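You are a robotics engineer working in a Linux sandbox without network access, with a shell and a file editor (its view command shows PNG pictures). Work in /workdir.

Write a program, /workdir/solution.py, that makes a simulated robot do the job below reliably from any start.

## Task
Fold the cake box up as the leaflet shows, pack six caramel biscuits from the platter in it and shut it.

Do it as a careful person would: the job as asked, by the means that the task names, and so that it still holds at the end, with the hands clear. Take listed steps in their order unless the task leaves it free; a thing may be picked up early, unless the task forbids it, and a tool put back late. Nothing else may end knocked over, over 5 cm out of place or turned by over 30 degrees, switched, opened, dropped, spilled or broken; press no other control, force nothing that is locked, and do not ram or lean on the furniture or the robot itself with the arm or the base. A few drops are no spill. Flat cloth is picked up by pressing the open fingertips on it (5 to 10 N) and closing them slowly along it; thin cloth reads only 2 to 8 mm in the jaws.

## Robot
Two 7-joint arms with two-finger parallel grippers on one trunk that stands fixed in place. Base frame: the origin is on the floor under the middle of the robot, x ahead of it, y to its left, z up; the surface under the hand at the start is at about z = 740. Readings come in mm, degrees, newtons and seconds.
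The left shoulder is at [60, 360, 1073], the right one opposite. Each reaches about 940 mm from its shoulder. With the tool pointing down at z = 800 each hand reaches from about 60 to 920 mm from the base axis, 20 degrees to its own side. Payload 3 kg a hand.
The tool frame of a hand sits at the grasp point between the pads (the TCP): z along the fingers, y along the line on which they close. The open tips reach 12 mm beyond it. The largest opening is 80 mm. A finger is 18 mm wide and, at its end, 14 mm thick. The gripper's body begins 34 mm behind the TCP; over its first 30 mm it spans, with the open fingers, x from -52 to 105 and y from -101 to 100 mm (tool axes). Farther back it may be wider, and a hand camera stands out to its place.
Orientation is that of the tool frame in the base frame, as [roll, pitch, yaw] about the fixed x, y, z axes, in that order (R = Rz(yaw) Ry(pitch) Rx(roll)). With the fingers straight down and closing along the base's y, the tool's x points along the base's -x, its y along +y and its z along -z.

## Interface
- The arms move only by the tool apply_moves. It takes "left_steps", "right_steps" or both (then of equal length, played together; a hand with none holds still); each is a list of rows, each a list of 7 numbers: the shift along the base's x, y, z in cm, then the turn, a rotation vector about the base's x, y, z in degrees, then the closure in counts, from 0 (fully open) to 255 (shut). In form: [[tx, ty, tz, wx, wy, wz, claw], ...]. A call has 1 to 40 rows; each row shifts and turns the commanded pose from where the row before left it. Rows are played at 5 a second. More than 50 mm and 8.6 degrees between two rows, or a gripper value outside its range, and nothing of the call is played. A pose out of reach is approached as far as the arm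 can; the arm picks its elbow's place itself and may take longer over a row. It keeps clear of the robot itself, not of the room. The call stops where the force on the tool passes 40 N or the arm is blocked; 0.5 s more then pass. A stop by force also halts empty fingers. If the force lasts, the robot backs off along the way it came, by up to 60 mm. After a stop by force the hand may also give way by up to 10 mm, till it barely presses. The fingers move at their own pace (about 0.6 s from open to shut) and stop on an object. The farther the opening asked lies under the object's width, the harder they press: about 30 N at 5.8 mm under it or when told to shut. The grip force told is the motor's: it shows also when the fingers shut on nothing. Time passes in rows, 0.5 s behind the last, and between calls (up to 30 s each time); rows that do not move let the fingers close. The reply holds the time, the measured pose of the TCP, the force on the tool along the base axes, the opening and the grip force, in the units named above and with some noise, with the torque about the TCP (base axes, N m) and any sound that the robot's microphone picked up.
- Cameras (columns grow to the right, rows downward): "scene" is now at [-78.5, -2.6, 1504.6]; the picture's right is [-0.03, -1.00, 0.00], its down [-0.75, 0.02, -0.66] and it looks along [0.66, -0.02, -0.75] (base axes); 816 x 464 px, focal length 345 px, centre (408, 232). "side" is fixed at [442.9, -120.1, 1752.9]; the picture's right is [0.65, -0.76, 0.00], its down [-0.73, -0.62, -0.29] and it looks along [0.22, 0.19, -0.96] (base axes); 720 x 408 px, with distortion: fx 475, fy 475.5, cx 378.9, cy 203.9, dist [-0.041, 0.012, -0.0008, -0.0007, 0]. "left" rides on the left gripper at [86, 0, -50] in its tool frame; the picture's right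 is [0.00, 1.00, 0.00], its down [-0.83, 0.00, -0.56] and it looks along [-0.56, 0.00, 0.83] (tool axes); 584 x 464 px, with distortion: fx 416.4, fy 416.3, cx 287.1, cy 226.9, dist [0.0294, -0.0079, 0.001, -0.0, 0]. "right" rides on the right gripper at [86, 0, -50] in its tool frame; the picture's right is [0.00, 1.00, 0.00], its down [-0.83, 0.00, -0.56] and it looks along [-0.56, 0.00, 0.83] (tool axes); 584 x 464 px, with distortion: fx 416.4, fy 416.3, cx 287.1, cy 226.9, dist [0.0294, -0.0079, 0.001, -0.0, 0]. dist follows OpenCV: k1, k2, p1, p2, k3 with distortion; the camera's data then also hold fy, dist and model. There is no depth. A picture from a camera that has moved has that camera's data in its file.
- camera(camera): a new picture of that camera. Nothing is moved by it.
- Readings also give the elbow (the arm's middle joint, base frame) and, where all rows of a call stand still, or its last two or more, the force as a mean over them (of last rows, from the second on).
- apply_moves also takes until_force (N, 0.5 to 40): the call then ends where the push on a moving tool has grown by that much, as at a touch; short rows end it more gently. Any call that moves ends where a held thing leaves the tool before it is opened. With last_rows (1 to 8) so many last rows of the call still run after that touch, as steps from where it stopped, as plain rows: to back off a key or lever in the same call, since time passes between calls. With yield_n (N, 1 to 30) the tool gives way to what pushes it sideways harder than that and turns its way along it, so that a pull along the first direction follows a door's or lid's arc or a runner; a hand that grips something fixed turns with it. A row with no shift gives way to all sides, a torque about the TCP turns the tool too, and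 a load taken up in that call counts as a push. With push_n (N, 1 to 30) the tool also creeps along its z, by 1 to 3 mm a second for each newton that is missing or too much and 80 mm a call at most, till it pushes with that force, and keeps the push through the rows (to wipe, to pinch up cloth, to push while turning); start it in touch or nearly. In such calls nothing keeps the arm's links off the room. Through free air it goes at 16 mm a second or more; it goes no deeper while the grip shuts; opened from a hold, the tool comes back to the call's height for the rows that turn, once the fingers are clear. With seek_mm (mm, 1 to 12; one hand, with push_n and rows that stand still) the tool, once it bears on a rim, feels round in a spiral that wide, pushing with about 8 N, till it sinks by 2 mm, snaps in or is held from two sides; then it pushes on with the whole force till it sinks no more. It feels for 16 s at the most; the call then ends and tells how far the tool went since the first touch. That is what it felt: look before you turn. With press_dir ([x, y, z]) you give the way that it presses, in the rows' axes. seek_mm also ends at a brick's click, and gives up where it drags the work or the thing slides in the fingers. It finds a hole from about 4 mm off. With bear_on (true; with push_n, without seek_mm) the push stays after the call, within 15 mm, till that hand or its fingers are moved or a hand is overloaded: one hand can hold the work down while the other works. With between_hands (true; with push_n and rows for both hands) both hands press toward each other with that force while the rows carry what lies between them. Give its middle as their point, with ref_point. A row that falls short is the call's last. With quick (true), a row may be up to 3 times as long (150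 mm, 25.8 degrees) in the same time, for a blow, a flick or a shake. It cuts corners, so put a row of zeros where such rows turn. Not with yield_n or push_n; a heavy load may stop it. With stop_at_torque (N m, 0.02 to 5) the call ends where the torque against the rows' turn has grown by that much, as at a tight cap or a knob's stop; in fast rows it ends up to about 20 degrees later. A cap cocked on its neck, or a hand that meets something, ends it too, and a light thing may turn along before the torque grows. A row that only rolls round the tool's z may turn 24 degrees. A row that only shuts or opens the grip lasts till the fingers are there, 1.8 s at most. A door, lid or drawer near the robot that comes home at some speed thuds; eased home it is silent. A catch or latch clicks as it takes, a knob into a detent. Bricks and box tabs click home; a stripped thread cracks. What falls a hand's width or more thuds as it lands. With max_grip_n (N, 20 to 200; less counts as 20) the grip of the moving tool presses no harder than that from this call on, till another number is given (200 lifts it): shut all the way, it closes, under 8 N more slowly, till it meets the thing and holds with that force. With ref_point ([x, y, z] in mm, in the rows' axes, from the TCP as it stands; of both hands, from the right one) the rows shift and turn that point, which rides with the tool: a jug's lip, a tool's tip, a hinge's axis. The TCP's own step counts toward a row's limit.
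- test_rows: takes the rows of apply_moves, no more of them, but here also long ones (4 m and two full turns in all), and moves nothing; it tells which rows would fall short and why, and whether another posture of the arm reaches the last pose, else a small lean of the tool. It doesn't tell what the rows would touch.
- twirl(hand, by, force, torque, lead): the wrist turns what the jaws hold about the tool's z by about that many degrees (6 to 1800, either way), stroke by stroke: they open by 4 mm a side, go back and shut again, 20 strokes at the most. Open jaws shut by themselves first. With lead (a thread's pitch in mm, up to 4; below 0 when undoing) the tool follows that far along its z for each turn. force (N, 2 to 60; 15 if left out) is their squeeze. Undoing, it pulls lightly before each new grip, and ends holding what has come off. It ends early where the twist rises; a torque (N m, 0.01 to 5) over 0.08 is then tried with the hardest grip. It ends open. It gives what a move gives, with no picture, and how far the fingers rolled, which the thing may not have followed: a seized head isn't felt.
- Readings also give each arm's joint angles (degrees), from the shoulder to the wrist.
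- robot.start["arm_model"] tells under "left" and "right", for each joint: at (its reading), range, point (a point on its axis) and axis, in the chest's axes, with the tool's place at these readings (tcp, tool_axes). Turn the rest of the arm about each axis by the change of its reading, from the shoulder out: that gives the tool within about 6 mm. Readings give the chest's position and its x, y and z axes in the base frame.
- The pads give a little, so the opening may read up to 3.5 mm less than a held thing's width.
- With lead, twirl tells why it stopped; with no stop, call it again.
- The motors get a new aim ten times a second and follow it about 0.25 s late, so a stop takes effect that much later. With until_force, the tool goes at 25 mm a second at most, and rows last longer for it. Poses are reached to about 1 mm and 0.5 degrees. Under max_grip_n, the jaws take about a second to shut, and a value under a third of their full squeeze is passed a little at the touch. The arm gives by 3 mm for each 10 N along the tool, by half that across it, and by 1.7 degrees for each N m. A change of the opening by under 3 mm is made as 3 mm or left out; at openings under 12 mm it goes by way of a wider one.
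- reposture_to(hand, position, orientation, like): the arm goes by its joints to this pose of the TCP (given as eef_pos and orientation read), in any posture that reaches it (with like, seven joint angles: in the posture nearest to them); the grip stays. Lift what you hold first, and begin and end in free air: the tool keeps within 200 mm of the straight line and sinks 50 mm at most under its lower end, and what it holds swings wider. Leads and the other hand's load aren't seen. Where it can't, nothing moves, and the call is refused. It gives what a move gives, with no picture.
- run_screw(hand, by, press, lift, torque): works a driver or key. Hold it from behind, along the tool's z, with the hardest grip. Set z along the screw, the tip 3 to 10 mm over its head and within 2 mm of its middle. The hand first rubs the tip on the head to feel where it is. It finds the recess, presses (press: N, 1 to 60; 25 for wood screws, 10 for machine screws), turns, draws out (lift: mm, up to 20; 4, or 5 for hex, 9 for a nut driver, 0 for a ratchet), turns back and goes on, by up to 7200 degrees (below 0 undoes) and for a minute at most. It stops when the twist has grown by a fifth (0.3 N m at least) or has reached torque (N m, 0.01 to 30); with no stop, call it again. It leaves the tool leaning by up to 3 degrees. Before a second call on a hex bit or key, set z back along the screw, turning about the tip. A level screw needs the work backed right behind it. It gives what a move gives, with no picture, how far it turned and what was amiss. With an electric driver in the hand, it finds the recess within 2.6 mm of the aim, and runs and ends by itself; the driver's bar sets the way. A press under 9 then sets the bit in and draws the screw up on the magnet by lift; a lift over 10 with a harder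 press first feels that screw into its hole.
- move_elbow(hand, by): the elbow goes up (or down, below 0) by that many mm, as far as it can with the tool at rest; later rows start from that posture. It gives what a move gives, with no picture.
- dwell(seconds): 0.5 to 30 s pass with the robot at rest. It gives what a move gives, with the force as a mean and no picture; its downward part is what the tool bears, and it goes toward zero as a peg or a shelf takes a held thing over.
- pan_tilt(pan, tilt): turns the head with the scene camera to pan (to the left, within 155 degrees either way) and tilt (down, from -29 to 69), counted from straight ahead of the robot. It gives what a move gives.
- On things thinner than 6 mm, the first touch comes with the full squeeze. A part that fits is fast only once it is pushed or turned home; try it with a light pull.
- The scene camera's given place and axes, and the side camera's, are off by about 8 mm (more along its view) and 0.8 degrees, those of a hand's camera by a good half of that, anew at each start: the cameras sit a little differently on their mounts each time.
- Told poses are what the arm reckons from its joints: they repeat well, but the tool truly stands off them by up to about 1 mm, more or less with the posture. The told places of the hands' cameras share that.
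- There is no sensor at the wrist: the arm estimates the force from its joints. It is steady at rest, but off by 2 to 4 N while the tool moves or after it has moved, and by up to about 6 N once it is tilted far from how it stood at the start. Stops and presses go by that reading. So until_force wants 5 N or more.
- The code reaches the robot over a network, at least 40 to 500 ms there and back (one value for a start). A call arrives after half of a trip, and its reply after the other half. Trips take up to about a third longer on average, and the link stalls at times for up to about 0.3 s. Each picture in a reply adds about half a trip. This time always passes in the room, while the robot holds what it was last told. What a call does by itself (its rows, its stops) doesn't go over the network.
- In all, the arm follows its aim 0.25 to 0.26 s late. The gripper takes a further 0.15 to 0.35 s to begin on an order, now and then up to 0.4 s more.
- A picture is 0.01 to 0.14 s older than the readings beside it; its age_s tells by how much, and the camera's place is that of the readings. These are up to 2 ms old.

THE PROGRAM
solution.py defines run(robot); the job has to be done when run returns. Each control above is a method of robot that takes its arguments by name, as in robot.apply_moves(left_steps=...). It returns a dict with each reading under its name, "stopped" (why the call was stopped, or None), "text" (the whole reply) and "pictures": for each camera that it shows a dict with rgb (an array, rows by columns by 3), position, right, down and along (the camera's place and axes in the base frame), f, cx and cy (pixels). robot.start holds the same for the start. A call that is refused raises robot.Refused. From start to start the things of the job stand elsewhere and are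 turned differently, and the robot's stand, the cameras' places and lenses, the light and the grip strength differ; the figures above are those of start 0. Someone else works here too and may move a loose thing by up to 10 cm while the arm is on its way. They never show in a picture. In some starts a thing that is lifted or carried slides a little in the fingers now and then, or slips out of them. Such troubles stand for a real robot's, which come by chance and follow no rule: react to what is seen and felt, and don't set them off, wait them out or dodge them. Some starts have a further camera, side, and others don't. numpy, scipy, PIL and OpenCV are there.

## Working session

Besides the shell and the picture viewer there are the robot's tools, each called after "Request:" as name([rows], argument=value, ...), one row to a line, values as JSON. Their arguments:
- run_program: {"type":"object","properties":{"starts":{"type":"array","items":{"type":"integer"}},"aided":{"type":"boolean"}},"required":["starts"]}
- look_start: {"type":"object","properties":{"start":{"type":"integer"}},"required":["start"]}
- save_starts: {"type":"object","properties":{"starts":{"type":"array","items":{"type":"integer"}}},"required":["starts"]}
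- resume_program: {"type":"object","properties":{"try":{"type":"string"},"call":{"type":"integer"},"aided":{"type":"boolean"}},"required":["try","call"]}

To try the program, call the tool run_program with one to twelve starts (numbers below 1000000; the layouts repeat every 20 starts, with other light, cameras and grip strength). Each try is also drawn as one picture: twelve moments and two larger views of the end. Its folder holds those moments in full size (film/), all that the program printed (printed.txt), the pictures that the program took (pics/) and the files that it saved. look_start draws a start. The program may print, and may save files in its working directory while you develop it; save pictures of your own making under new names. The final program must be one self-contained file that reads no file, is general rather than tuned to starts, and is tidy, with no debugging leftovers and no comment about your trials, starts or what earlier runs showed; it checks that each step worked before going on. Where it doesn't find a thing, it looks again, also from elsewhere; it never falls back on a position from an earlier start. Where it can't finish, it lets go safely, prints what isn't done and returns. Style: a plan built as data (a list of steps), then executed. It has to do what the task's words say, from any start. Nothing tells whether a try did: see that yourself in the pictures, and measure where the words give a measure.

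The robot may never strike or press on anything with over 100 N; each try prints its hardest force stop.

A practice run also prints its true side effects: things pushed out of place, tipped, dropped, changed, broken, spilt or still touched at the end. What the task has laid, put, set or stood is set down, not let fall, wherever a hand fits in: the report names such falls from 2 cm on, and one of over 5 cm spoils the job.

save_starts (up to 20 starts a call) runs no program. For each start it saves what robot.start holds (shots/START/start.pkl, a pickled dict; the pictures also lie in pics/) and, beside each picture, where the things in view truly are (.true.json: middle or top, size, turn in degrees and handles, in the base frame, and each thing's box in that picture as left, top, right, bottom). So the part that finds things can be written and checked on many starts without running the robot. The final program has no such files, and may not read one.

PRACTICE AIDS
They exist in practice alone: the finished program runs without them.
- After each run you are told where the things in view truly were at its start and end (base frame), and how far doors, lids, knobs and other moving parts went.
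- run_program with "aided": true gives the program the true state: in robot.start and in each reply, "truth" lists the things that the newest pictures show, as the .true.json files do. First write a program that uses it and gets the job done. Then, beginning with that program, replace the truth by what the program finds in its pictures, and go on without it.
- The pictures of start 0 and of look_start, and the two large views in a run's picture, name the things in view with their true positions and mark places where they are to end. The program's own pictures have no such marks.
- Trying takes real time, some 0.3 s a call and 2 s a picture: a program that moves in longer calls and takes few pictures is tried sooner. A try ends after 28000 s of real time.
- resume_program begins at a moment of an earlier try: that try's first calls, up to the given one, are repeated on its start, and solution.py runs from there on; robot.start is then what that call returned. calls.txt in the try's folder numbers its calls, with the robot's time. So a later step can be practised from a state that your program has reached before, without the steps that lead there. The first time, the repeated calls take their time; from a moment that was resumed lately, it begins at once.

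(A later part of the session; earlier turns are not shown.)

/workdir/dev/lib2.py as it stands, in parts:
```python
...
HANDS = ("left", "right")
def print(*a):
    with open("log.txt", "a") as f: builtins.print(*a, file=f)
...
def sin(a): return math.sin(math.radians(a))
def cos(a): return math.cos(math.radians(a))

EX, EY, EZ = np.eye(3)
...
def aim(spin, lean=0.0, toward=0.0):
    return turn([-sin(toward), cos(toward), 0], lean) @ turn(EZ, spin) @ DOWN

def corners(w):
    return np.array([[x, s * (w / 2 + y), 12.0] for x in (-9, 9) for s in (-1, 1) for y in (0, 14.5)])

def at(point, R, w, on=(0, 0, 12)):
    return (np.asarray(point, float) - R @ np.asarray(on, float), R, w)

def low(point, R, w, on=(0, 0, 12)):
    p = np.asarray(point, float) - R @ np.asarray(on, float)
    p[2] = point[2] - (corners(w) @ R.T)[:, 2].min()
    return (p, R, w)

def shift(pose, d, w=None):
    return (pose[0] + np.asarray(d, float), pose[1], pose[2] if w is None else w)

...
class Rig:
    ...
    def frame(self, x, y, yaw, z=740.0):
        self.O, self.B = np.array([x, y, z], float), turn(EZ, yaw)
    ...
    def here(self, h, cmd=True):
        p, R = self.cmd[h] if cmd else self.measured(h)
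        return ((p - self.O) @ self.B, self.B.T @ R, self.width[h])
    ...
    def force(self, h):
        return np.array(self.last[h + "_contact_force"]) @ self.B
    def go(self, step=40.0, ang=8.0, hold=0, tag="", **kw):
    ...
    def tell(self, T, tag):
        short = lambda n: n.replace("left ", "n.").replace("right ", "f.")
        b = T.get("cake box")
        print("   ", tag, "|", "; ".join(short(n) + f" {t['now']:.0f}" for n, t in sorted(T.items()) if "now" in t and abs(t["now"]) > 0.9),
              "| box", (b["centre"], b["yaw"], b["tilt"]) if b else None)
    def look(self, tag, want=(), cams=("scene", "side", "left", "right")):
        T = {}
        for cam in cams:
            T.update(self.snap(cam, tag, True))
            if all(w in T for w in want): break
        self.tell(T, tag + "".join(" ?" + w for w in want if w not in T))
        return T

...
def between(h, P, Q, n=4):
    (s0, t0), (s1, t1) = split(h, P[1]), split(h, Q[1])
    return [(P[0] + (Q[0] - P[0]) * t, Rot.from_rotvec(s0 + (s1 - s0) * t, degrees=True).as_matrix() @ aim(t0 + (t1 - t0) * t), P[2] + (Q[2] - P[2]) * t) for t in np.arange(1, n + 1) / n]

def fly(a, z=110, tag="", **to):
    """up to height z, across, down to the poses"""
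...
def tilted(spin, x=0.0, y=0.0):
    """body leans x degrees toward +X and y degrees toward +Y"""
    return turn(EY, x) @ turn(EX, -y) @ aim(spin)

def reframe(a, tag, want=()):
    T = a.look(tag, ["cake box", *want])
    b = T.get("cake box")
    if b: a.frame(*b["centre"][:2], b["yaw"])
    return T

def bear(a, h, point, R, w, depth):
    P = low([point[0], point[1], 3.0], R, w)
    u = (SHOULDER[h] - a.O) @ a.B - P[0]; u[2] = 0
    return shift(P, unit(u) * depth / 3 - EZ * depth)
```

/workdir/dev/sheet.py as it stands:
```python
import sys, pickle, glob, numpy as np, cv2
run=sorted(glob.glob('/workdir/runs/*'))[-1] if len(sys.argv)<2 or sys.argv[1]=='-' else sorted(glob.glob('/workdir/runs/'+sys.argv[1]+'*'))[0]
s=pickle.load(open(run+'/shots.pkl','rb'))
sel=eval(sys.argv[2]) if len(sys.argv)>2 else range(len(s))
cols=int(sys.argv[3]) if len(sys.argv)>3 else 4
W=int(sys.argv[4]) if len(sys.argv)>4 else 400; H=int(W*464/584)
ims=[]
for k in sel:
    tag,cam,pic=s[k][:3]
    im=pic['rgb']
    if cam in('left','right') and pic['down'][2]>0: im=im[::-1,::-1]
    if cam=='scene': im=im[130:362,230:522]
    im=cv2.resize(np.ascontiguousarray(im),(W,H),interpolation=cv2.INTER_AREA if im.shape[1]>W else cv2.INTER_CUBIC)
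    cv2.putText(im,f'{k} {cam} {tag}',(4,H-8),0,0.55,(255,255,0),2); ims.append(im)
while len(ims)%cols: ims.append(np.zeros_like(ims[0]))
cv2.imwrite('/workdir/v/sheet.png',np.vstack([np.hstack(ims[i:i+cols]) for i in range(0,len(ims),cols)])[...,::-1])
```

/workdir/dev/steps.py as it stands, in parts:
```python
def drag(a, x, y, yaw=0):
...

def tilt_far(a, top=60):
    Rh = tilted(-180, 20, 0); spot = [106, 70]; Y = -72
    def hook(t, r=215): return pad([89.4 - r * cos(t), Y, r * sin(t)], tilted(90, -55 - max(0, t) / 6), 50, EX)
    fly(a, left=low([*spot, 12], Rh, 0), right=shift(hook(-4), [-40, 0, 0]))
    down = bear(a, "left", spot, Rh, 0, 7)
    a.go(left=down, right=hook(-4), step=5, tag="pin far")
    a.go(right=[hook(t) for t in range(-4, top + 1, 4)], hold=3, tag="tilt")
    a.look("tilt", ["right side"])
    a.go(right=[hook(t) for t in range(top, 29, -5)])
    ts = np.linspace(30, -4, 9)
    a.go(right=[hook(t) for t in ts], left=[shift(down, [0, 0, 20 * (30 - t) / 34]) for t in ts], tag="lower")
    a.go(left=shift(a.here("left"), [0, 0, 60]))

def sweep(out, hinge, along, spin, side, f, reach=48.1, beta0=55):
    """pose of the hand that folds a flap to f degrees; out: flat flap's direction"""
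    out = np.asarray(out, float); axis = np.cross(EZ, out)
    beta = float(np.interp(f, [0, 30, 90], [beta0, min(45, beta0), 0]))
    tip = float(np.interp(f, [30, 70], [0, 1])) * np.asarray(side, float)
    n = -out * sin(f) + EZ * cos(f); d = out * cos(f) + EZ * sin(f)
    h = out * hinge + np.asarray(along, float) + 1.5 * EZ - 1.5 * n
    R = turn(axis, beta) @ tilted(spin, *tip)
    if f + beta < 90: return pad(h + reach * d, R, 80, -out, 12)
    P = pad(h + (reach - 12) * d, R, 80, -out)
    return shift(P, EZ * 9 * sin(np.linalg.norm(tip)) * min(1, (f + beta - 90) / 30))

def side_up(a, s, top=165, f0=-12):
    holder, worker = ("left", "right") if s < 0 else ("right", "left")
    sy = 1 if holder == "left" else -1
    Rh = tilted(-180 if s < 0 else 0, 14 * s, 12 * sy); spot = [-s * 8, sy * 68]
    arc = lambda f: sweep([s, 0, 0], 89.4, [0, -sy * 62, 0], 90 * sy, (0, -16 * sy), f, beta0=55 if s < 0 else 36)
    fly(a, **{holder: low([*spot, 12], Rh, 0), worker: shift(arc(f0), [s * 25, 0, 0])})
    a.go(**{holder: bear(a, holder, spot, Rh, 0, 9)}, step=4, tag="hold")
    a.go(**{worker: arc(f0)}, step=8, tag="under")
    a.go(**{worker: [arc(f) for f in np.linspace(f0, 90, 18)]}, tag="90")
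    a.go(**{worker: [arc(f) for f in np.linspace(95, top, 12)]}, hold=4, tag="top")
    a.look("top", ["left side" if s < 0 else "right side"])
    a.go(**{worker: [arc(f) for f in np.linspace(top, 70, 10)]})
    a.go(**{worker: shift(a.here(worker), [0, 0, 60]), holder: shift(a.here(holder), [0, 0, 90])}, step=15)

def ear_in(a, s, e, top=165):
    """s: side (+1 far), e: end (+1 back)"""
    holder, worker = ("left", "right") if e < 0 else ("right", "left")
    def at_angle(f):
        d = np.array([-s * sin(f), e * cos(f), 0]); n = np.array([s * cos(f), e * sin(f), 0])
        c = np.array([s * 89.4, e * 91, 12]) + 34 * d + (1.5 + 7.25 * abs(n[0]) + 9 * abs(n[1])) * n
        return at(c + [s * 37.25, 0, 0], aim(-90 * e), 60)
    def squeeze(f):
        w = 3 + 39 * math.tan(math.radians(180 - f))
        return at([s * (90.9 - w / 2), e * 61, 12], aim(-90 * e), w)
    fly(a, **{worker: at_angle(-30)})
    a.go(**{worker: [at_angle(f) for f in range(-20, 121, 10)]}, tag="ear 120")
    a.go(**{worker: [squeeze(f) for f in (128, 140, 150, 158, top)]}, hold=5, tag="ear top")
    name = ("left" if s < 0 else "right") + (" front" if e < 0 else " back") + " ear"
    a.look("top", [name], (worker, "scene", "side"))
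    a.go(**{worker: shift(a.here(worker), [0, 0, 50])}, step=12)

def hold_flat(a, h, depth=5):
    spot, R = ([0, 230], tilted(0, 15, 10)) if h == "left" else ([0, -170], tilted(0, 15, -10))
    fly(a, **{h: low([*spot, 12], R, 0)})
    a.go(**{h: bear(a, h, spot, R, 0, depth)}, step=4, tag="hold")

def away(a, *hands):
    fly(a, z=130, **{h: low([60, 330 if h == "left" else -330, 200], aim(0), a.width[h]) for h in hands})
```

```bash
cd /workdir; dev/L 220
```

```text
    drag |  | box ([527.0, 110.0, 741.0], -3.0, 0)
[8] touch: L(-1,260,6) e(0.3,0.3,3.6)/0.3 F(-3,-1,10) w0 R(-1,-120,6) e(0.0,0.8,2.4)/0.1 F(1,1,3) w0 
[12] drag: L(-95,382,6) e(0.6,0.5,3.5)/0.3 F(2,-5,13) w0 R(-75,2,6) e(-2.0,0.1,1.7)/0.2 F(2,-3,6) w0 
    drag |  | box ([463.0, 228.0, 742.0], -2.0, 0)
[17] touch: L(-0,260,6) e(0.6,0.9,3.5)/0.1 F(-2,-0,14) w0 R(-2,-120,6) e(-0.9,0.6,2.2)/0.2 F(1,-2,6) w0 
[19] drag: L(-8,252,6) e(2.4,1.8,3.3)/0.4 F(2,2,10) w0 R(3,-128,6) e(-2.6,1.6,2.1)/0.4 F(-2,0,6) w0 
    drag |  | box ([464.0, 220.0, 742.0], 0.0, 0)
[27] : L(106,70,14) e(-0.1,-0.5,-1.1)/0.3 F(-2,-0,2) w0 R(-153,-71,26) e(-2.4,1.3,20.9)/0.2 F(0,-1,0) w50 ["right hand out of reach, approached as far as the arm can: row 28 (row 28: the arm would meet the robot's body; 
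[29] pin far: L(105,69,6) e(1.0,-0.9,6.7)/0.4 F(-8,0,24) w0 R(-111,-71,5) e(-0.3,0.7,-0.4)/0.3 F(1,-1,0) w50 
[34] tilt: R(-9,-72,209) e(-1.9,0.0,0.3)/0.5 F(-3,-3,-2) w50 
    tilt | back wall 21; n.side 6; f.back ear 1; f.lid wing 5; f.side 51 | box ([507.0, 218.0, 822.0], 1.0, 57)
[39] lower: L(103,69,18) e(-0.8,-1.6,-1.2)/0.3 F(-1,-2,1) w0 R(-111,-71,5) e(-0.0,0.6,-0.1)/0.3 F(-0,-1,-1) w50 
    tilted | back wall 4; n.side 1; f.back ear 1; f.side 18 | box ([466.0, 218.0, 741.0], 1.0, 0)
[45] hold: L(7,68,6) e(1.7,-0.7,6.5)/0.4 F(2,-0,22) w0 
[47] under: R(-104,-62,15) e(-0.9,-0.0,-0.9)/0.2 F(-1,-1,-2) w80 
[49] 90 CLEAR 14 body/block@16: R(-100,-62,40) e(-58.0,3.0,-0.8)/49.2 F(-4,-1,-4) w80 ['right hand out of reach, approached as far as the arm can: row 8 (row 8: the arm would meet the other arm; short by 4.0 mm and 2.0 d
[50] top CLEAR 10 body/block@11: R(-100,-62,40) e(-93.7,2.9,22.0)/49.2 F(-4,-1,-4) w80 ['right hand out of reach, approached as far as the arm can: row 2 (row 2: the arm would meet the other arm; short by 4.0 mm and 0.0 
    top | back wall 4; n.side 12; f.back ear 2; f.side 19 | box ([469.0, 218.0, 746.0], 2.0, 3)
[55]  CLEAR 10 body/block@0: R(-134,-61,64) e(-73.7,0.7,15.8)/35.6 F(-1,-1,-1) w80 ["right hand out of reach, approached as far as the arm can: row 9 (row 9: the arm would meet the robot's body; short by 10.0 mm and 7.0 
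    near ?left side | lid -2; f.lid wing 1 | box ([468.0, 218.0, 741.0], 2.0, 0)
[69] hold: R(-9,-69,5) e(1.2,1.5,6.4)/0.5 F(-2,-1,15) w0 
[71] under: L(101,61,31) e(4.0,-1.3,2.5)/1.7 F(8,-1,11) w80 
[75] 90 CLEAR 16 block/body@16: L(50,62,35) e(-1.3,-0.3,-2.3)/0.2 F(4,-0,-1) w80 
[76] top CLEAR 13 block/body@11: L(42,62,36) e(27.1,0.3,20.8)/0.3 F(6,1,-1) w80 ['left hand out of reach, approached as far as the arm can: row 4 (row 4: the arm would meet the other arm; short by 4.0 mm and 0.0 degrees)
    top | back wall 2; f.back ear -1; f.side 90 | box ([462.0, 220.0, 741.0], 6.0, 0)
[79]  CLEAR 13 block/body@0: L(92,59,65) e(26.3,-0.2,21.3)/0.3 F(-1,0,2) w80 
    far ?right side | lid -2; f.back ear -1; f.lid wing 1 | box ([462.0, 218.0, 741.0], 6.0, 0)
```

```bash
cd /workdir; cat dev/lib2.py dev/steps.py > solution.py; cat >> solution.py <<'E'
import re
def rows_to(a, h, poses):
    cur = a.cmd[h]; rows = []
    for p, R, w in poses:
        p, R = a.O + a.B @ p, a.B @ R
        rows.append([*map(float, (p - cur[0]) / 10), *map(float, Rot.from_matrix(R @ cur[1].T).as_rotvec(degrees=True)), 255.0]); cur = p, R
    return rows
def probe(a, h, P, d, tag, n=30):
    poses = between(h, a.here(h), P, 5) + [shift(P, np.array(d) * k) for k in range(1, n + 1)]
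    r = a.robot.test_rows(**{h + "_steps": rows_to(a, h, poses)})
    m = re.search(r"row (\d+): ([^;]*)", r["text"])
    if not m: print(tag, "free", r["text"][:60] if "all" not in r["text"] else ""); return None
    k = int(m.group(1)) - 5
    Q = shift(P, np.array(d) * max(k - 1, 0))
    print(tag, "k", k, "tip", np.round(Q[0] + Q[1][:, 2] * 12), "flange", np.round(Q[0] - Q[1][:, 2] * 207), m.group(2)[-22:])
    return Q
def run(robot):
    a = Rig(robot)
    a.frame(0, 0, 0)
    fly(a, z=250, left=low([600, 600, 300], aim(0), 0), right=low([450, -100, 200], aim(90), 0))
    for y in (80, 160, 260):
        for z in (5, 45):
            for lx, ly in ((-35, 0), (-45, 0), (-45, -12)):
                probe(a, "right", at([450, y, z], tilted(180, lx, ly), 0), (-8, 0, 0), f"R y{y} z{z} {lx} {ly}")
    fly(a, z=250, right=low([500, -500, 300], aim(0), 0), left=low([500, 400, 200], aim(-90), 0))
    for y in (200, 300, 400, 500):
        for lx, ly in ((-30, 0), (-45, 0), (-45, 12)):
            probe(a, "left", at([500, y, 10], tilted(-180, lx, ly), 0), (-8, 0, 0), f"L y{y} {lx} {ly}")
E
```

```text
(no output)
```

Request:
run_program(starts=[0], aided=true)

```text
start 0: the program ran to its end; ended at 11 s after 32 calls; force stops 0; side effects: none; picture: runs/017_start0/film.png
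truly, at the start (base frame, mm): cake box middle [527.0, 110.0, 741.0], turned -3.0 degrees; caramel biscuit middle [764.0, -233.0, 758.0], turned 82.0 degrees; cake box inside top [527.0, 112.0, 743.0], turned -3.0 degrees; caramel biscuit middle [775.0, -158.0, 758.0], turned 122.0 degrees; caramel biscuit middle [687.0, -223.0, 758.0], turned 162.0 degrees; caramel biscuit middle [698.0, -147.0, 758.0], turned -158.0 degrees; caramel biscuit middle [610.0, -212.0, 758.0], turned -118.0 degrees; caramel biscuit middle [621.0, -136.0, 758.0], turned -78.0 degrees; cake box right back ear middle [648.0, 222.0, 741.0], turned to 0.0 degrees (shut 90.0, open 0.0); cake box right side middle [641.0, 103.0, 741.0], turned to 0.0 degrees (shut 90.0, open 0.0); cake box right lid wing middle [645.0, 340.0, 741.0], turned to 0.0 degrees (shut 90.0, open 0.0); cake box back wall middle [534.0, 229.0, 741.0], turned to -0.0 degrees (shut 90.0, open 0.0); cake box lid middle [541.0, 343.0, 741.0], turned to 0.0 degrees (shut 90.0, open 0.0); cake box inner wall middle [516.0, -64.0, 741.0], turned to 0.0 degrees (shut 90.0, open 0.0); cake box leaflet middle [947.0, 155.0, 873.0], turned -84.0 degrees; cake box wall top middle [518.0, -37.0, 741.0], turned to -0.0 degrees (shut 90.0, open 0.0)
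truly, at the end (base frame, mm): cake box middle [527.0, 110.0, 741.0], turned -3.0 degrees; caramel biscuit middle [764.0, -233.0, 758.0], turned 82.0 degrees; cake box inside top [527.0, 112.0, 743.0], turned -3.0 degrees; caramel biscuit middle [775.0, -158.0, 758.0], turned 122.0 degrees; caramel biscuit middle [687.0, -223.0, 758.0], turned 162.0 degrees; caramel biscuit middle [698.0, -147.0, 758.0], turned -158.0 degrees; caramel biscuit middle [610.0, -212.0, 758.0], turned -118.0 degrees; caramel biscuit middle [621.0, -136.0, 758.0], turned -78.0 degrees; cake box lid middle [541.0, 343.0, 741.0], turned to 0.0 degrees (shut 90.0, open 0.0); cake box lid flap middle [548.0, 452.0, 741.0], turned to 0.0 degrees (shut 90.0, open 0.0); cake box left lid wing middle [437.0, 353.0, 741.0], turned to 0.0 degrees (shut 90.0, open 0.0); cake box right lid wing middle [645.0, 340.0, 741.0], turned to 0.0 degrees (shut 90.0, open 0.0); cake box back wall middle [534.0, 229.0, 741.0], turned to -0.0 degrees (shut 90.0, open 0.0); cake box left back ear middle [420.0, 236.0, 741.0], turned to 0.0 degrees (shut 90.0, open 0.0); cake box right back ear middle [648.0, 222.0, 741.0], turned to 0.0 degrees (shut 90.0, open 0.0); cake box left side middle [413.0, 117.0, 741.0], turned to -0.0 degrees (shut 90.0, open 0.0)
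truly, parts that move: cake box right back ear turns from 90 (shut) to 0 (open) degrees: 0 at the start, 0 to 0 on the way, 0 at the end; cake box right side turns from 90 (shut) to 0 (open) degrees: 0 at the start, 0 to 0 on the way, 0 at the end; cake box right lid wing turns from 90 (shut) to 0 (open) degrees: 0 at the start, 0 to 0 on the way, 0 at the end; cake box back wall turns from 90 (shut) to 0 (open) degrees: -0 at the start, -0 to -0 on the way, -0 at the end; cake box lid turns from 90 (shut) to 0 (open) degrees: 0 at the start, 0 to 0 on the way, 0 at the end; cake box inner wall turns from 90 (shut) to 0 (open) degrees: 0 at the start, 0 to 0 on the way, 0 at the end; cake box wall top turns from 90 (shut) to 0 (open) degrees: -0 at the start, -0 to -0 on the way, -0 at the end; cake box left front ear turns from 90 (shut) to 0 (open) degrees: -0 at the start, -0 to -0 on the way, -0 at the end
```

```bash
cd /workdir; dev/L 220
```

```text
R y80 z5 -35 0 free every row is in reach
R y80 z5 -45 0 free every row is in reach
R y80 z5 -45 -12 free every row is in reach
R y80 z45 -35 0 free every row is in reach
R y80 z45 -45 0 free every row is in reach
R y80 z45 -45 -12 free every row is in reach
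R y160 z5 -35 0 free every row is in reach
R y160 z5 -45 0 free every row is in reach
R y160 z5 -45 -12 free every row is in reach
R y160 z45 -35 0 free every row is in reach
R y160 z45 -45 0 free every row is in reach
R y160 z45 -45 -12 free every row is in reach
R y260 z5 -35 0 k 24 tip [266. 260.   5.] flange [140. 260. 184.]  meet the robot's body
R y260 z5 -45 0 k 21 tip [290. 260.   5.] flange [135. 260. 160.] uld meet the other arm
R y260 z5 -45 -12 k 22 tip [282. 260.   5.] flange [131. 214. 156.]  meet the robot's body
R y260 z45 -35 0 k 21 tip [290. 260.  45.] flange [164. 260. 224.] uld meet the other arm
R y260 z45 -45 0 k 24 tip [266. 260.  45.] flange [111. 260. 200.]  meet the robot's body
R y260 z45 -45 -12 k 25 tip [258. 260.  45.] flange [107. 214. 196.]  meet the robot's body
L y200 -30 0 free every row is in reach
L y200 -45 0 free every row is in reach
L y200 -45 12 k 2 tip [492. 200.  10.] flange [341. 246. 161.] (1 is at the shoulder)
L y300 -30 0 k 28 tip [284. 300.  10.] flange [174. 300. 200.] (1 is at the shoulder)
L y300 -45 0 k 7 tip [452. 300.  10.] flange [297. 300. 165.] (1 is at the shoulder)
L y300 -45 12 k 5 tip [468. 300.  10.] flange [317. 346. 161.] (1 is at the shoulder)
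L y400 -30 0 k 25 tip [308. 400.  10.] flange [198. 400. 200.]  meet the robot's body
L y400 -45 0 k 4 tip [476. 400.  10.] flange [321. 400. 165.] (1 is at the shoulder)
L y400 -45 12 k 15 tip [388. 400.  10.] flange [237. 446. 161.]  meet the robot's body
L y500 -30 0 free every row is in reach
L y500 -45 0 k 22 tip [332. 500.  10.] flange [177. 500. 165.]  meet the robot's body
L y500 -45 12 free every row is in reach
```

```bash
cd /workdir; python3 - <<'E'
s=open('dev/steps.py').read()
i=s.index('def tilt_far'); j=s.index('def ear_in')
s=s[:i]+'''def tilt_far(a, top=60):
    Rh = tilted(-180, 20, 0); spot = [106, 60]; Y = -65
    def hook(t, r=213):
        R = tilted(180, -45 - max(0, t) / 3)
        return at([89.4 - r * cos(t), Y, r * sin(t)], R, 0, (9, 0, 12))
    fly(a, left=low([*spot, 12], Rh, 0), right=shift(hook(-4), [-35, 0, 0]))
    down = bear(a, "left", spot, Rh, 0, 6)
    a.go(left=down, right=hook(-4), step=5, tag="pin far")
    a.go(right=[hook(t) for t in range(-4, top + 1, 4)], hold=8, tag="tilt")
    a.look("tilt", ["right side"])
    ts = np.linspace(top, -4, 17)
    a.go(right=[hook(t) for t in ts], left=[bear(a, "left", spot, Rh, 0, np.interp(t, [35, 50], [1.5, 6])) if t > 35 else shift(bear(a, "left", spot, Rh, 0, 1.5), EZ * 25 * math.tan(math.radians(35 - max(t, 0)))) for t in ts], tag="lower")
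    a.go(left=shift(a.here("left"), [0, 0, 60]))

def sweep(hinge, out, f, R, length=48.1, floor=1.5):
    """pose of the shut hand that has folded a flap to f degrees; out: the flat flap's direction"""
    out = np.asarray(out, float)
    n = -out * sin(f) + EZ * cos(f); d = out * cos(f) + EZ * sin(f)
    h = np.asarray(hinge, float) - 1.5 * n
    t = R[:, 2]
    C = corners(0) @ R.T - 12 * t
    if t @ n > 0:
        tip = h + length * d + 12 * t - 9 * R[:, 0]
    else:
        tip = h + (length - 12) * d - n * (C @ n).max()
    if floor is not None:
        tip = tip - t * max(0, floor - tip[2] - C[:, 2].min()) / -t[2]
    return at(tip, R, 0)

def side_pass(a, s, f0, top):
    holder, worker = ("left", "right") if s < 0 else ("right", "left")
    sy = 1 if holder == "left" else -1
    Rh = tilted(-180 if s < 0 else 0, 0, 12 * sy); spot = [-s * (40 if top > 90 else 0), sy * 40]
    Rw = tilted(180, -45) if s < 0 else tilted(0, 40)
    arc = lambda f: sweep([s * 89.4, -sy * 40, 1.5], [s, 0, 0], f, Rw, floor=None if s < 0 else 1.5)
    fly(a, **{holder: low([*spot, 12], Rh, 0), worker: shift(arc(f0), [s * 25, 0, 0])})
    a.go(**{holder: bear(a, holder, spot, Rh, 0, 8)}, step=4, tag="hold")
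    a.go(**{worker: arc(f0)}, step=8, tag="under")
    a.go(**{worker: [arc(f) for f in np.linspace(f0, top, int((top - f0) / 6))]}, hold=4, tag="top")
    a.look("top", ["left side" if s < 0 else "right side"])
    a.go(**{worker: [arc(f) for f in np.linspace(top, top * 0.42, 8)]})
    a.go(**{worker: [shift(a.here(worker), [s * 15, 0, 0]), shift(a.here(worker), [s * 15, 0, 60])], holder: [a.here(holder), shift(a.here(holder), [0, 0, 90])]})
    reframe(a, "rest", ["left side" if s < 0 else "right side"])

'''+s[j:]
open('dev/steps.py','w').write(s)
s=open('dev/lib2.py').read()
s=s.replace('cams=("scene", "side", "left", "right")','cams=("scene", "side", "left", "right")').replace("if abs(t[\"now\"]) > 0.9","if abs(t[\"now\"]) > 2.4").replace('abs(t["now"]) > 0.9','abs(t["now"]) > 2.4')
open('dev/lib2.py','w').write(s)
E
cat dev/lib2.py dev/steps.py > solution.py; cat >> solution.py <<'E'

def run(robot):
    a = Rig(robot)
    a.frame(527, 110, 0)
    away(a, *HANDS)
    drag(a, 464, 220)
    tilt_far(a)
    reframe(a, "tilted", ["right side"])
    side_pass(a, -1, -12, 80)
    side_pass(a, 1, 18, 80)
    side_pass(a, 1, 34, 165)
    side_pass(a, -1, 34, 165)
    away(a, *HANDS)
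    reframe(a, "far", ["right side", "left side"])
E
```

```text
(no output)
```

Request:
run_program(starts=[0], aided=true)

```text
start 0: the program ran to its end; ended at 111 s after 56 calls; force stops 2, the hardest at 55 N; side effects: none; picture: runs/018_start0/film.png
truly, at the start (base frame, mm): cake box middle [527.0, 110.0, 741.0], turned -3.0 degrees; caramel biscuit middle [764.0, -233.0, 758.0], turned 82.0 degrees; cake box inside top [527.0, 112.0, 743.0], turned -3.0 degrees; caramel biscuit middle [775.0, -158.0, 758.0], turned 122.0 degrees; caramel biscuit middle [687.0, -223.0, 758.0], turned 162.0 degrees; caramel biscuit middle [698.0, -147.0, 758.0], turned -158.0 degrees; caramel biscuit middle [610.0, -212.0, 758.0], turned -118.0 degrees; caramel biscuit middle [621.0, -136.0, 758.0], turned -78.0 degrees; cake box right back ear middle [648.0, 222.0, 741.0], turned to 0.0 degrees (shut 90.0, open 0.0); cake box right side middle [641.0, 103.0, 741.0], turned to 0.0 degrees (shut 90.0, open 0.0); cake box right lid wing middle [645.0, 340.0, 741.0], turned to 0.0 degrees (shut 90.0, open 0.0); cake box back wall middle [534.0, 229.0, 741.0], turned to -0.0 degrees (shut 90.0, open 0.0); cake box lid middle [541.0, 343.0, 741.0], turned to 0.0 degrees (shut 90.0, open 0.0); cake box inner wall middle [516.0, -64.0, 741.0], turned to 0.0 degrees (shut 90.0, open 0.0); cake box leaflet middle [947.0, 155.0, 873.0], turned -84.0 degrees; cake box wall top middle [518.0, -37.0, 741.0], turned to -0.0 degrees (shut 90.0, open 0.0)
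truly, at the end (base frame, mm): cake box middle [497.0, 233.0, 741.0], turned 14.0 degrees; caramel biscuit middle [764.0, -233.0, 758.0], turned 82.0 degrees; cake box inside top [496.0, 234.0, 743.0], turned 14.0 degrees; caramel biscuit middle [775.0, -158.0, 758.0], turned 122.0 degrees; caramel biscuit middle [687.0, -223.0, 758.0], turned 162.0 degrees; caramel biscuit middle [698.0, -147.0, 758.0], turned -158.0 degrees; caramel biscuit middle [610.0, -212.0, 758.0], turned -118.0 degrees; caramel biscuit middle [621.0, -136.0, 758.0], turned -78.0 degrees; cake box lid flap middle [412.0, 565.0, 742.0], turned to 0.1 degrees (shut 90.0, open 0.0); cake box right lid wing middle [539.0, 488.0, 743.0], turned to 1.3 degrees (shut 90.0, open 0.0); cake box lid middle [439.0, 459.0, 742.0], turned to -1.4 degrees (shut 90.0, open 0.0); platter middle [693.0, -185.0, 744.0], turned 82.0 degrees; cake box inner wall middle [540.0, 64.0, 742.0], turned to -0.0 degrees (shut 90.0, open 0.0); cake box left lid wing middle [337.0, 436.0, 742.0], turned to 0.1 degrees (shut 90.0, open 0.0); cake box wall top middle [533.0, 90.0, 742.0], turned to 0.3 degrees (shut 90.0, open 0.0); cake box right back ear middle [569.0, 371.0, 764.0], turned to -24.8 degrees (shut 90.0, open 0.0)
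truly, parts that move: cake box right back ear turns from 90 (shut) to 0 (open) degrees: 0 at the start, -43.3 to 1.3 on the way, -24.8 at the end; cake box right side turns from 90 (shut) to 0 (open) degrees: 0 at the start, 0 to 151.3 on the way, 81.3 at the end; cake box right lid wing turns from 90 (shut) to 0 (open) degrees: 0 at the start, 0 to 5 on the way, 1.3 at the end; cake box back wall turns from 90 (shut) to 0 (open) degrees: -0 at the start, -0 to 16.5 on the way, 1.1 at the end; cake box lid turns from 90 (shut) to 0 (open) degrees: 0 at the start, -1.4 to 0.1 on the way, -1.4 at the end; cake box inner wall turns from 90 (shut) to 0 (open) degrees: 0 at the start, 0 to 0 on the way, -0 at the end; cake box wall top turns from 90 (shut) to 0 (open) degrees: -0 at the start, -0 to 0.5 on the way, 0.3 at the end; cake box lid flap turns from 90 (shut) to 0 (open) degrees: 0 at the start, 0 to 0.2 on the way, 0.1 at the end
```

```bash
cd /workdir; dev/L 220 | tail -n +8
```

```text
[29] pin far: L(105,60,6) e(0.5,0.1,5.8)/0.3 F(-7,-0,20) w0 R(-132,-64,-21) e(-2.1,1.2,0.6)/0.2 F(0,-0,-0) w0 
[35] tilt: R(-24,-63,177) e(-2.9,1.6,0.6)/0.2 F(-3,-1,-2) w0 
    tilt | back wall 16; n.side 4; f.lid wing 5; f.side 46 | box ([508.0, 218.0, 825.0], 1.0, 57)
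[39] lower: L(105,60,21) e(-1.0,-0.3,-1.3)/0.2 F(-1,-1,1) w0 R(-131,-63,-21) e(-1.4,1.6,0.5)/0.2 F(-0,-1,-1) w0 
    tilted | f.side 22 | box ([470.0, 218.0, 741.0], 1.0, 0)
[45] hold: L(-2,40,4) e(0.4,-0.8,5.8)/0.4 F(-2,-1,20) w0 
[46] under: R(-126,-40,-14) e(-3.1,-0.3,-1.4)/0.3 F(-6,-1,-1) w0 
[51] top: R(-99,-40,34) e(-1.5,-0.3,0.2)/0.2 F(-5,-1,-2) w0 
    top | n.side 75; f.side 22 | box ([478.0, 217.0, 741.0], 2.0, 0)
    rest | n.side 38; f.side 22 | box ([476.0, 218.0, 741.0], 2.0, 0)
[63] hold: R(1,-41,4) e(2.2,0.6,6.2)/0.4 F(-1,-1,12) w0 
[64] under: L(131,39,7) e(1.2,-0.9,-0.2)/0.1 F(2,-0,1) w0 
[68] top: L(100,39,34) e(1.4,-0.5,0.3)/0.3 F(5,-0,1) w0 
    top | n.side 38; f.side 78 | box ([472.0, 219.0, 741.0], 5.0, 0)
    rest | n.side 38; f.side 39 | box ([472.0, 218.0, 741.0], 5.0, 0)
[76] hold: R(-39,-41,4) e(2.2,0.9,6.3)/0.4 F(-1,-1,13) w0 
[77] under: L(125,39,13) e(0.3,-0.9,-0.5)/0.2 F(-1,-1,2) w0 
[83] top CLEAR 12 cam/body@19: L(56,39,19) e(7.9,-0.6,12.0)/0.9 F(7,2,31) w0 
    top | n.side 38; f.back ear -43; f.front ear -43; f.side 151 | box ([466.0, 221.0, 741.0], 8.0, 0)
[85]  CLEAR 14 cam/body@1: L(107,40,30) e(-0.4,0.1,-0.7)/0.2 F(-2,-1,3) w0 
    rest | n.side 38; f.back ear -25; f.front ear -26; f.side 82 | box ([466.0, 220.0, 741.0], 8.0, 0)
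[96] hold: L(39,38,4) e(1.0,-2.8,6.0)/0.6 F(-2,-1,18) w0 
[97] under: R(-125,-40,13) e(0.6,-0.4,-0.6)/0.2 F(1,-1,-1) w0 
[102] top CLEAR 13 body/cam@20: R(-54,-36,27) e(-12.6,3.8,26.5)/0.7 F(-2,1,4) w0 ['stopped in row 20 (right hand): the force on the tool passed its limit at 49 N (the readings are from after the stop); the commanded pose
    top | n.back ear -8; n.front ear -8; n.side 136; f.back ear -25; f.side 81 | box ([475.0, 225.0, 741.0], 10.0, 0)
[103]  CLEAR 13 body/cam@0: R(-51,-35,26) e(55.0,4.4,-5.1)/0.9 F(-4,-2,6) w0 ['stopped in row 2 (right hand): the force on the tool passed its limit at 55 N (the readings are from after the stop); the commanded pose is n
    rest | n.back ear -10; n.front ear -10; n.side 76; f.back ear -25; f.side 81 | box ([497.0, 233.0, 741.0], 14.0, 0)
    far ?right side ?left side | f.back ear -25 | box ([497.0, 233.0, 741.0], 14.0, 0)
```

```bash
cd /workdir; python3 - <<'E'
s=open('dev/steps.py').read()
s=s.replace("    if t @ n > 0:\n        tip = h + length * d + 12 * t - 9 * R[:, 0]","    if t @ n < 0:\n        tip = h + length * d + 12 * t - 9 * R[:, 0]")
i=s.index('def side_pass'); j=s.index('def ear_in')
s=s[:i]+'''def hold(a, h, spot, R, force=18):
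    f0 = a.force(h)[2]; depth = force / 3
    for i in range(2):
        a.go(**{h: bear(a, h, spot, R, 0, depth)}, step=4, hold=1, tag="hold" if i else "")
        depth += np.clip((force - (a.force(h)[2] - f0)) / 2.4, -3, 5)

def side_pass(a, s, f0, top, wait=0):
    holder, worker = ("left", "right") if s < 0 else ("right", "left")
    sy = 1 if holder == "left" else -1
    Rh = tilted(-180 if s < 0 else 0, 0, 12 * sy); spot = [-s * (40 if top > 90 else 0), sy * 40]
    lean = 0 if top < 90 else -10 * sy
    Rw = tilted(180, -45, lean) if s < 0 else tilted(0, 40, lean)
    arc = lambda f: sweep([s * 89.4, -sy * 40, 1.5], [s, 0, 0], f, Rw, floor=None if s < 0 else 1.5)
    fly(a, **{holder: low([*spot, 12], Rh, 0), worker: shift(arc(f0), [s * 25, 0, 0])})
    hold(a, holder, spot, Rh)
    a.go(**{worker: arc(f0)}, step=8, tag="under")
    a.go(**{worker: [arc(f) for f in np.linspace(f0, top, int((top - f0) / 6))]}, hold=4, tag="top")
    if wait: a.robot.dwell(seconds=wait)
    a.look("top", ["left side" if s < 0 else "right side"])
    a.go(**{worker: [arc(f) for f in np.linspace(top, top * 0.42, 8)]})
    a.go(**{worker: [shift(a.here(worker), [s * 15, 0, 0]), shift(a.here(worker), [s * 15, 0, 60])], holder: [a.here(holder), shift(a.here(holder), [0, 0, 90])]})
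    reframe(a, "rest", ["left side" if s < 0 else "right side"])

'''+s[j:]
s=s.replace("def ear_in(a, s, e, top=165):","def ear_in(a, s, e, top=152, wait=0):").replace("for f in (128, 140, 150, 158, top)]}, hold=5, tag=\"ear top\")","for f in (128, 136, 144, top)]}, hold=5, tag=\"ear top\")\n    if wait: a.robot.dwell(seconds=wait)")
open('dev/steps.py','w').write(s)
E
cat dev/lib2.py dev/steps.py > solution.py; cat >> solution.py <<'E'

def run(robot):
    a = Rig(robot)
    a.frame(527, 110, 0)
    away(a, *HANDS)
    drag(a, 464, 220)
    tilt_far(a)
    reframe(a, "tilted", ["right side"])
    side_pass(a, -1, -12, 80)
    side_pass(a, 1, 18, 80)
    side_pass(a, 1, 34, 157, 20)
    side_pass(a, -1, 34, 157, 20)
    away(a, *HANDS)
    reframe(a, "sides", ["right side", "left side"])
    hold_flat(a, "left")
    ear_in(a, 1, -1, wait=15)
    ear_in(a, -1, -1, top=165)
    away(a, *HANDS)
    reframe(a, "front ears", ["right front ear", "left front ear"])
    hold_flat(a, "right")
    ear_in(a, 1, 1)
    ear_in(a, -1, 1)
    away(a, *HANDS)
    reframe(a, "back ears", ["right back ear", "left back ear"])
E
```

```text
(no output)
```

Request:
run_program(starts=[0], aided=true)

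```text
start 0: the program ran to its end; ended at 237 s after 97 calls; force stops 1, the hardest at 40 N; side effects: cake box right side is still touched; cake box right back ear is still touched; picture: runs/019_start0/film.png
truly, at the start (base frame, mm): cake box middle [527.0, 110.0, 741.0], turned -3.0 degrees; caramel biscuit middle [764.0, -233.0, 758.0], turned 82.0 degrees; cake box inside top [527.0, 112.0, 743.0], turned -3.0 degrees; caramel biscuit middle [775.0, -158.0, 758.0], turned 122.0 degrees; caramel biscuit middle [687.0, -223.0, 758.0], turned 162.0 degrees; caramel biscuit middle [698.0, -147.0, 758.0], turned -158.0 degrees; caramel biscuit middle [610.0, -212.0, 758.0], turned -118.0 degrees; caramel biscuit middle [621.0, -136.0, 758.0], turned -78.0 degrees; cake box right back ear middle [648.0, 222.0, 741.0], turned to 0.0 degrees (shut 90.0, open 0.0); cake box right side middle [641.0, 103.0, 741.0], turned to 0.0 degrees (shut 90.0, open 0.0); cake box right lid wing middle [645.0, 340.0, 741.0], turned to 0.0 degrees (shut 90.0, open 0.0); cake box back wall middle [534.0, 229.0, 741.0], turned to -0.0 degrees (shut 90.0, open 0.0); cake box lid middle [541.0, 343.0, 741.0], turned to 0.0 degrees (shut 90.0, open 0.0); cake box inner wall middle [516.0, -64.0, 741.0], turned to 0.0 degrees (shut 90.0, open 0.0); cake box leaflet middle [947.0, 155.0, 873.0], turned -84.0 degrees; cake box wall top middle [518.0, -37.0, 741.0], turned to -0.0 degrees (shut 90.0, open 0.0)
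truly, at the end (base frame, mm): cake box middle [259.0, -59.0, 90.0], turned -173.0 degrees; caramel biscuit middle [764.0, -233.0, 758.0], turned 82.0 degrees; caramel biscuit middle [775.0, -158.0, 758.0], turned 122.0 degrees; caramel biscuit middle [687.0, -223.0, 758.0], turned 162.0 degrees; caramel biscuit middle [698.0, -147.0, 758.0], turned -158.0 degrees; caramel biscuit middle [610.0, -212.0, 758.0], turned -118.0 degrees; caramel biscuit middle [621.0, -136.0, 758.0], turned -78.0 degrees; platter middle [693.0, -185.0, 744.0], turned 82.0 degrees
truly, parts that move: cake box right back ear turns from 90 (shut) to 0 (open) degrees: 0 at the start, -7.5 to 1.5 on the way, 1.4 at the end; cake box right side turns from 90 (shut) to 0 (open) degrees: 0 at the start, 0 to 138.2 on the way, 82.3 at the end; cake box right lid wing turns from 90 (shut) to 0 (open) degrees: 0 at the start, 0 to 1.4 on the way, 1.2 at the end; cake box back wall turns from 90 (shut) to 0 (open) degrees: -0 at the start, -0 to 16.8 on the way, 1.4 at the end; cake box lid turns from 90 (shut) to 0 (open) degrees: 0 at the start, -1.7 to 0.1 on the way, -1.7 at the end; cake box inner wall turns from 90 (shut) to 0 (open) degrees: 0 at the start, 0 to 1.2 on the way, 0.6 at the end; cake box wall top turns from 90 (shut) to 0 (open) degrees: -0 at the start, -0.2 to 0.9 on the way, 0.9 at the end; cake box lid flap turns from 90 (shut) to 0 (open) degrees: 0 at the start, 0 to 0.4 on the way, 0.4 at the end
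```

```bash
cd /workdir; dev/L 200 | tail -n +12
```

```text
    tilted | f.side 23 | box ([472.0, 219.0, 741.0], 1.0, 0)
[47] hold: L(-2,40,4) e(0.2,-0.4,5.8)/0.2 F(-2,-1,18) w0 
[49] under: R(-134,-41,-25) e(-0.0,-1.1,0.1)/0.2 F(0,-0,-1) w0 
[53] top: R(-105,-40,36) e(-1.0,-0.1,0.1)/0.3 F(-4,-1,-1) w0 
    top | n.side 73; f.side 23 | box ([476.0, 218.0, 741.0], 2.0, 0)
    rest | n.side 36; f.side 23 | box ([474.0, 218.0, 741.0], 2.0, 0)
[67] hold: R(-1,-41,4) e(1.5,1.9,8.7)/0.4 F(1,-1,15) w0 
[68] under: L(141,40,7) e(-0.3,-0.2,-0.3)/0.2 F(-1,-1,2) w0 
[72] top: L(105,41,35) e(0.4,0.7,-0.0)/0.2 F(4,-1,1) w0 
    top | n.side 36; f.side 73 | box ([471.0, 219.0, 741.0], 4.0, 0)
    rest | n.side 36; f.side 37 | box ([471.0, 218.0, 741.0], 4.0, 0)
[80] hold: R(-41,-41,4) e(1.0,1.7,8.1)/0.3 F(-0,-2,14) w0 
[82] under: L(129,38,12) e(-0.9,0.3,-0.4)/0.2 F(0,-1,2) w0 
[88] top: L(61,41,25) e(2.2,0.5,3.7)/0.2 F(2,-1,11) w0 
    top | n.side 36; f.back ear -8; f.front ear -8; f.side 138 | box ([466.0, 221.0, 741.0], 7.0, 0)
    rest | n.side 36; f.side 82 | box ([466.0, 220.0, 741.0], 7.0, 0)
[122] hold: L(39,40,4) e(1.3,-1.1,5.8)/0.5 F(1,-3,19) w0 
[123] under: R(-127,-37,13) e(0.8,1.0,0.2)/0.2 F(1,-2,-1) w0 
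[129] top: R(-61,-38,26) e(-2.4,1.7,3.3)/0.2 F(-8,-5,5) w0 
    top | n.back ear -10; n.front ear -10; n.side 139; f.side 82 | box ([470.0, 221.0, 741.0], 8.0, 0)
    rest | n.side 83; f.side 82 | box ([468.0, 221.0, 741.0], 8.0, 0)
    sides ?right side ?left side |  | box ([468.0, 221.0, 741.0], 8.0, 0)
[164] hold: L(-2,230,6) e(0.1,0.0,2.9)/0.6 F(-4,1,15) w0 
[172] ear 120: R(91,-84,12) e(-0.0,1.2,0.2)/0.2 F(1,-1,1) w60 
[174] ear top: R(80,-60,12) e(0.6,1.1,0.1)/0.3 F(-0,-1,-0) w24 
    top | f.side 82 | box ([420.0, 227.0, 741.0], -3.0, 0)
[198] ear 120: R(-91,-85,11) e(-0.5,0.6,-0.6)/0.1 F(0,-2,1) w60 
[201] ear top: R(-84,-60,12) e(0.4,0.8,-0.4)/0.1 F(0,-1,2) w13 
    top | n.front ear 113; n.side 74 | box ([420.0, 227.0, 742.0], -3.0, 0)
    front ears ?left front ear |  | box ([420.0, 227.0, 742.0], -3.0, 0)
[212] hold: R(-1,-169,6) e(-0.2,2.6,2.8)/0.4 F(-2,0,11) w0 
[220] ear 120: L(92,92,11) e(1.7,6.7,-1.0)/1.6 F(4,18,5) w60 
[221] ear top: L(69,71,10) e(-10.0,9.7,-1.6)/1.6 F(1,1,1) w32 ['stopped in row 3 (right hand): the force on the tool passed its limit at 40 N (the readings are from after the stop); the commanded pose
    top | n.front ear 60; f.side 84 | box ([375.0, 178.0, 741.0], 11.0, 0)
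[226] : L(-104,105,98) e(50.5,-9.2,86.2)/0.4 F(1,0,3) w55 ['left hand out of reach, approached as far as the arm can: row 8 (row 8: joint 4 at its end (1 is at the shoulder); short by 23.0 mm and 0.0 
[227] ear 120: L(-111,108,82) e(-20.3,22.3,70.4)/0.3 F(1,0,2) w60 ['left hand out of reach, approached as far as the arm can: row 1 (row 1: joint 4 at its end (1 is at the shoulder); short by 15.0 mm 
[230] ear top: L(-79,61,12) e(0.5,0.3,0.3)/0.2 F(1,0,1) w23 
    top | n.front ear 60 | box ([374.0, 178.0, 742.0], 11.0, 0)
[236] : L(59,330,199) e(-0.6,0.2,-0.7)/0.6 F(2,-1,1) w23 R(62,-331,203) e(1.5,-1.2,3.4)/0.9 F(-1,0,-0) w0 ['heard: thud, thud']
    back ears ?right back ear ?left back ear |  | box ([259.0, -59.0, 90.0], -173.0, 151)
```

```bash
cd /workdir; sed -n '58,76p' runs/019_start0/calls.txt | cut -c1-100; python3 -c "
import pickle
s=pickle.load(open('runs/019_start0/shots.pkl','rb')); print([(i,x[0],x[1]) for i,x in enumerate(s)][-26:])"
```

```text
58 159.4 s apply_moves
59 159.6 s camera
60 159.7 s camera
61 159.9 s camera
62 160.1 s camera
63 162.6 s apply_moves
64 164.0 s apply_moves
65 168.1 s apply_moves
66 171.9 s apply_moves
67 174.3 s apply_moves
68 189.9 s dwell
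69 190.1 s camera
70 191.8 s apply_moves
71 194.8 s apply_moves
72 198.5 s apply_moves
73 200.9 s apply_moves
74 201.1 s camera
75 202.8 s apply_moves
76 206.7 s apply_moves
[(3, 'tilt', 'scene'), (4, 'tilted', 'scene'), (5, 'top', 'scene'), (6, 'rest', 'scene'), (7, 'top', 'scene'), (8, 'rest', 'scene'), (9, 'top', 'scene'), (10, 'rest', 'scene'), (11, 'top', 'scene'), (12, 'rest', 'scene'), (13, 'sides', 'scene'), (14, 'sides', 'side'), (15, 'sides', 'left'), (16, 'sides', 'right'), (17, 'top', 'right'), (18, 'top', 'right'), (19, 'front ears', 'scene'), (20, 'front ears', 'side'), (21, 'front ears', 'left'), (22, 'front ears', 'right'), (23, 'top', 'left'), (24, 'top', 'left'), (25, 'back ears', 'scene'), (26, 'back ears', 'side'), (27, 'back ears', 'left'), (28, 'back ears', 'right')]
```

```bash
cd /workdir; python3 dev/sheet.py - "[3,9,11,13,14,17,18,19,20]" 3 480
```

```text
(no output)
```

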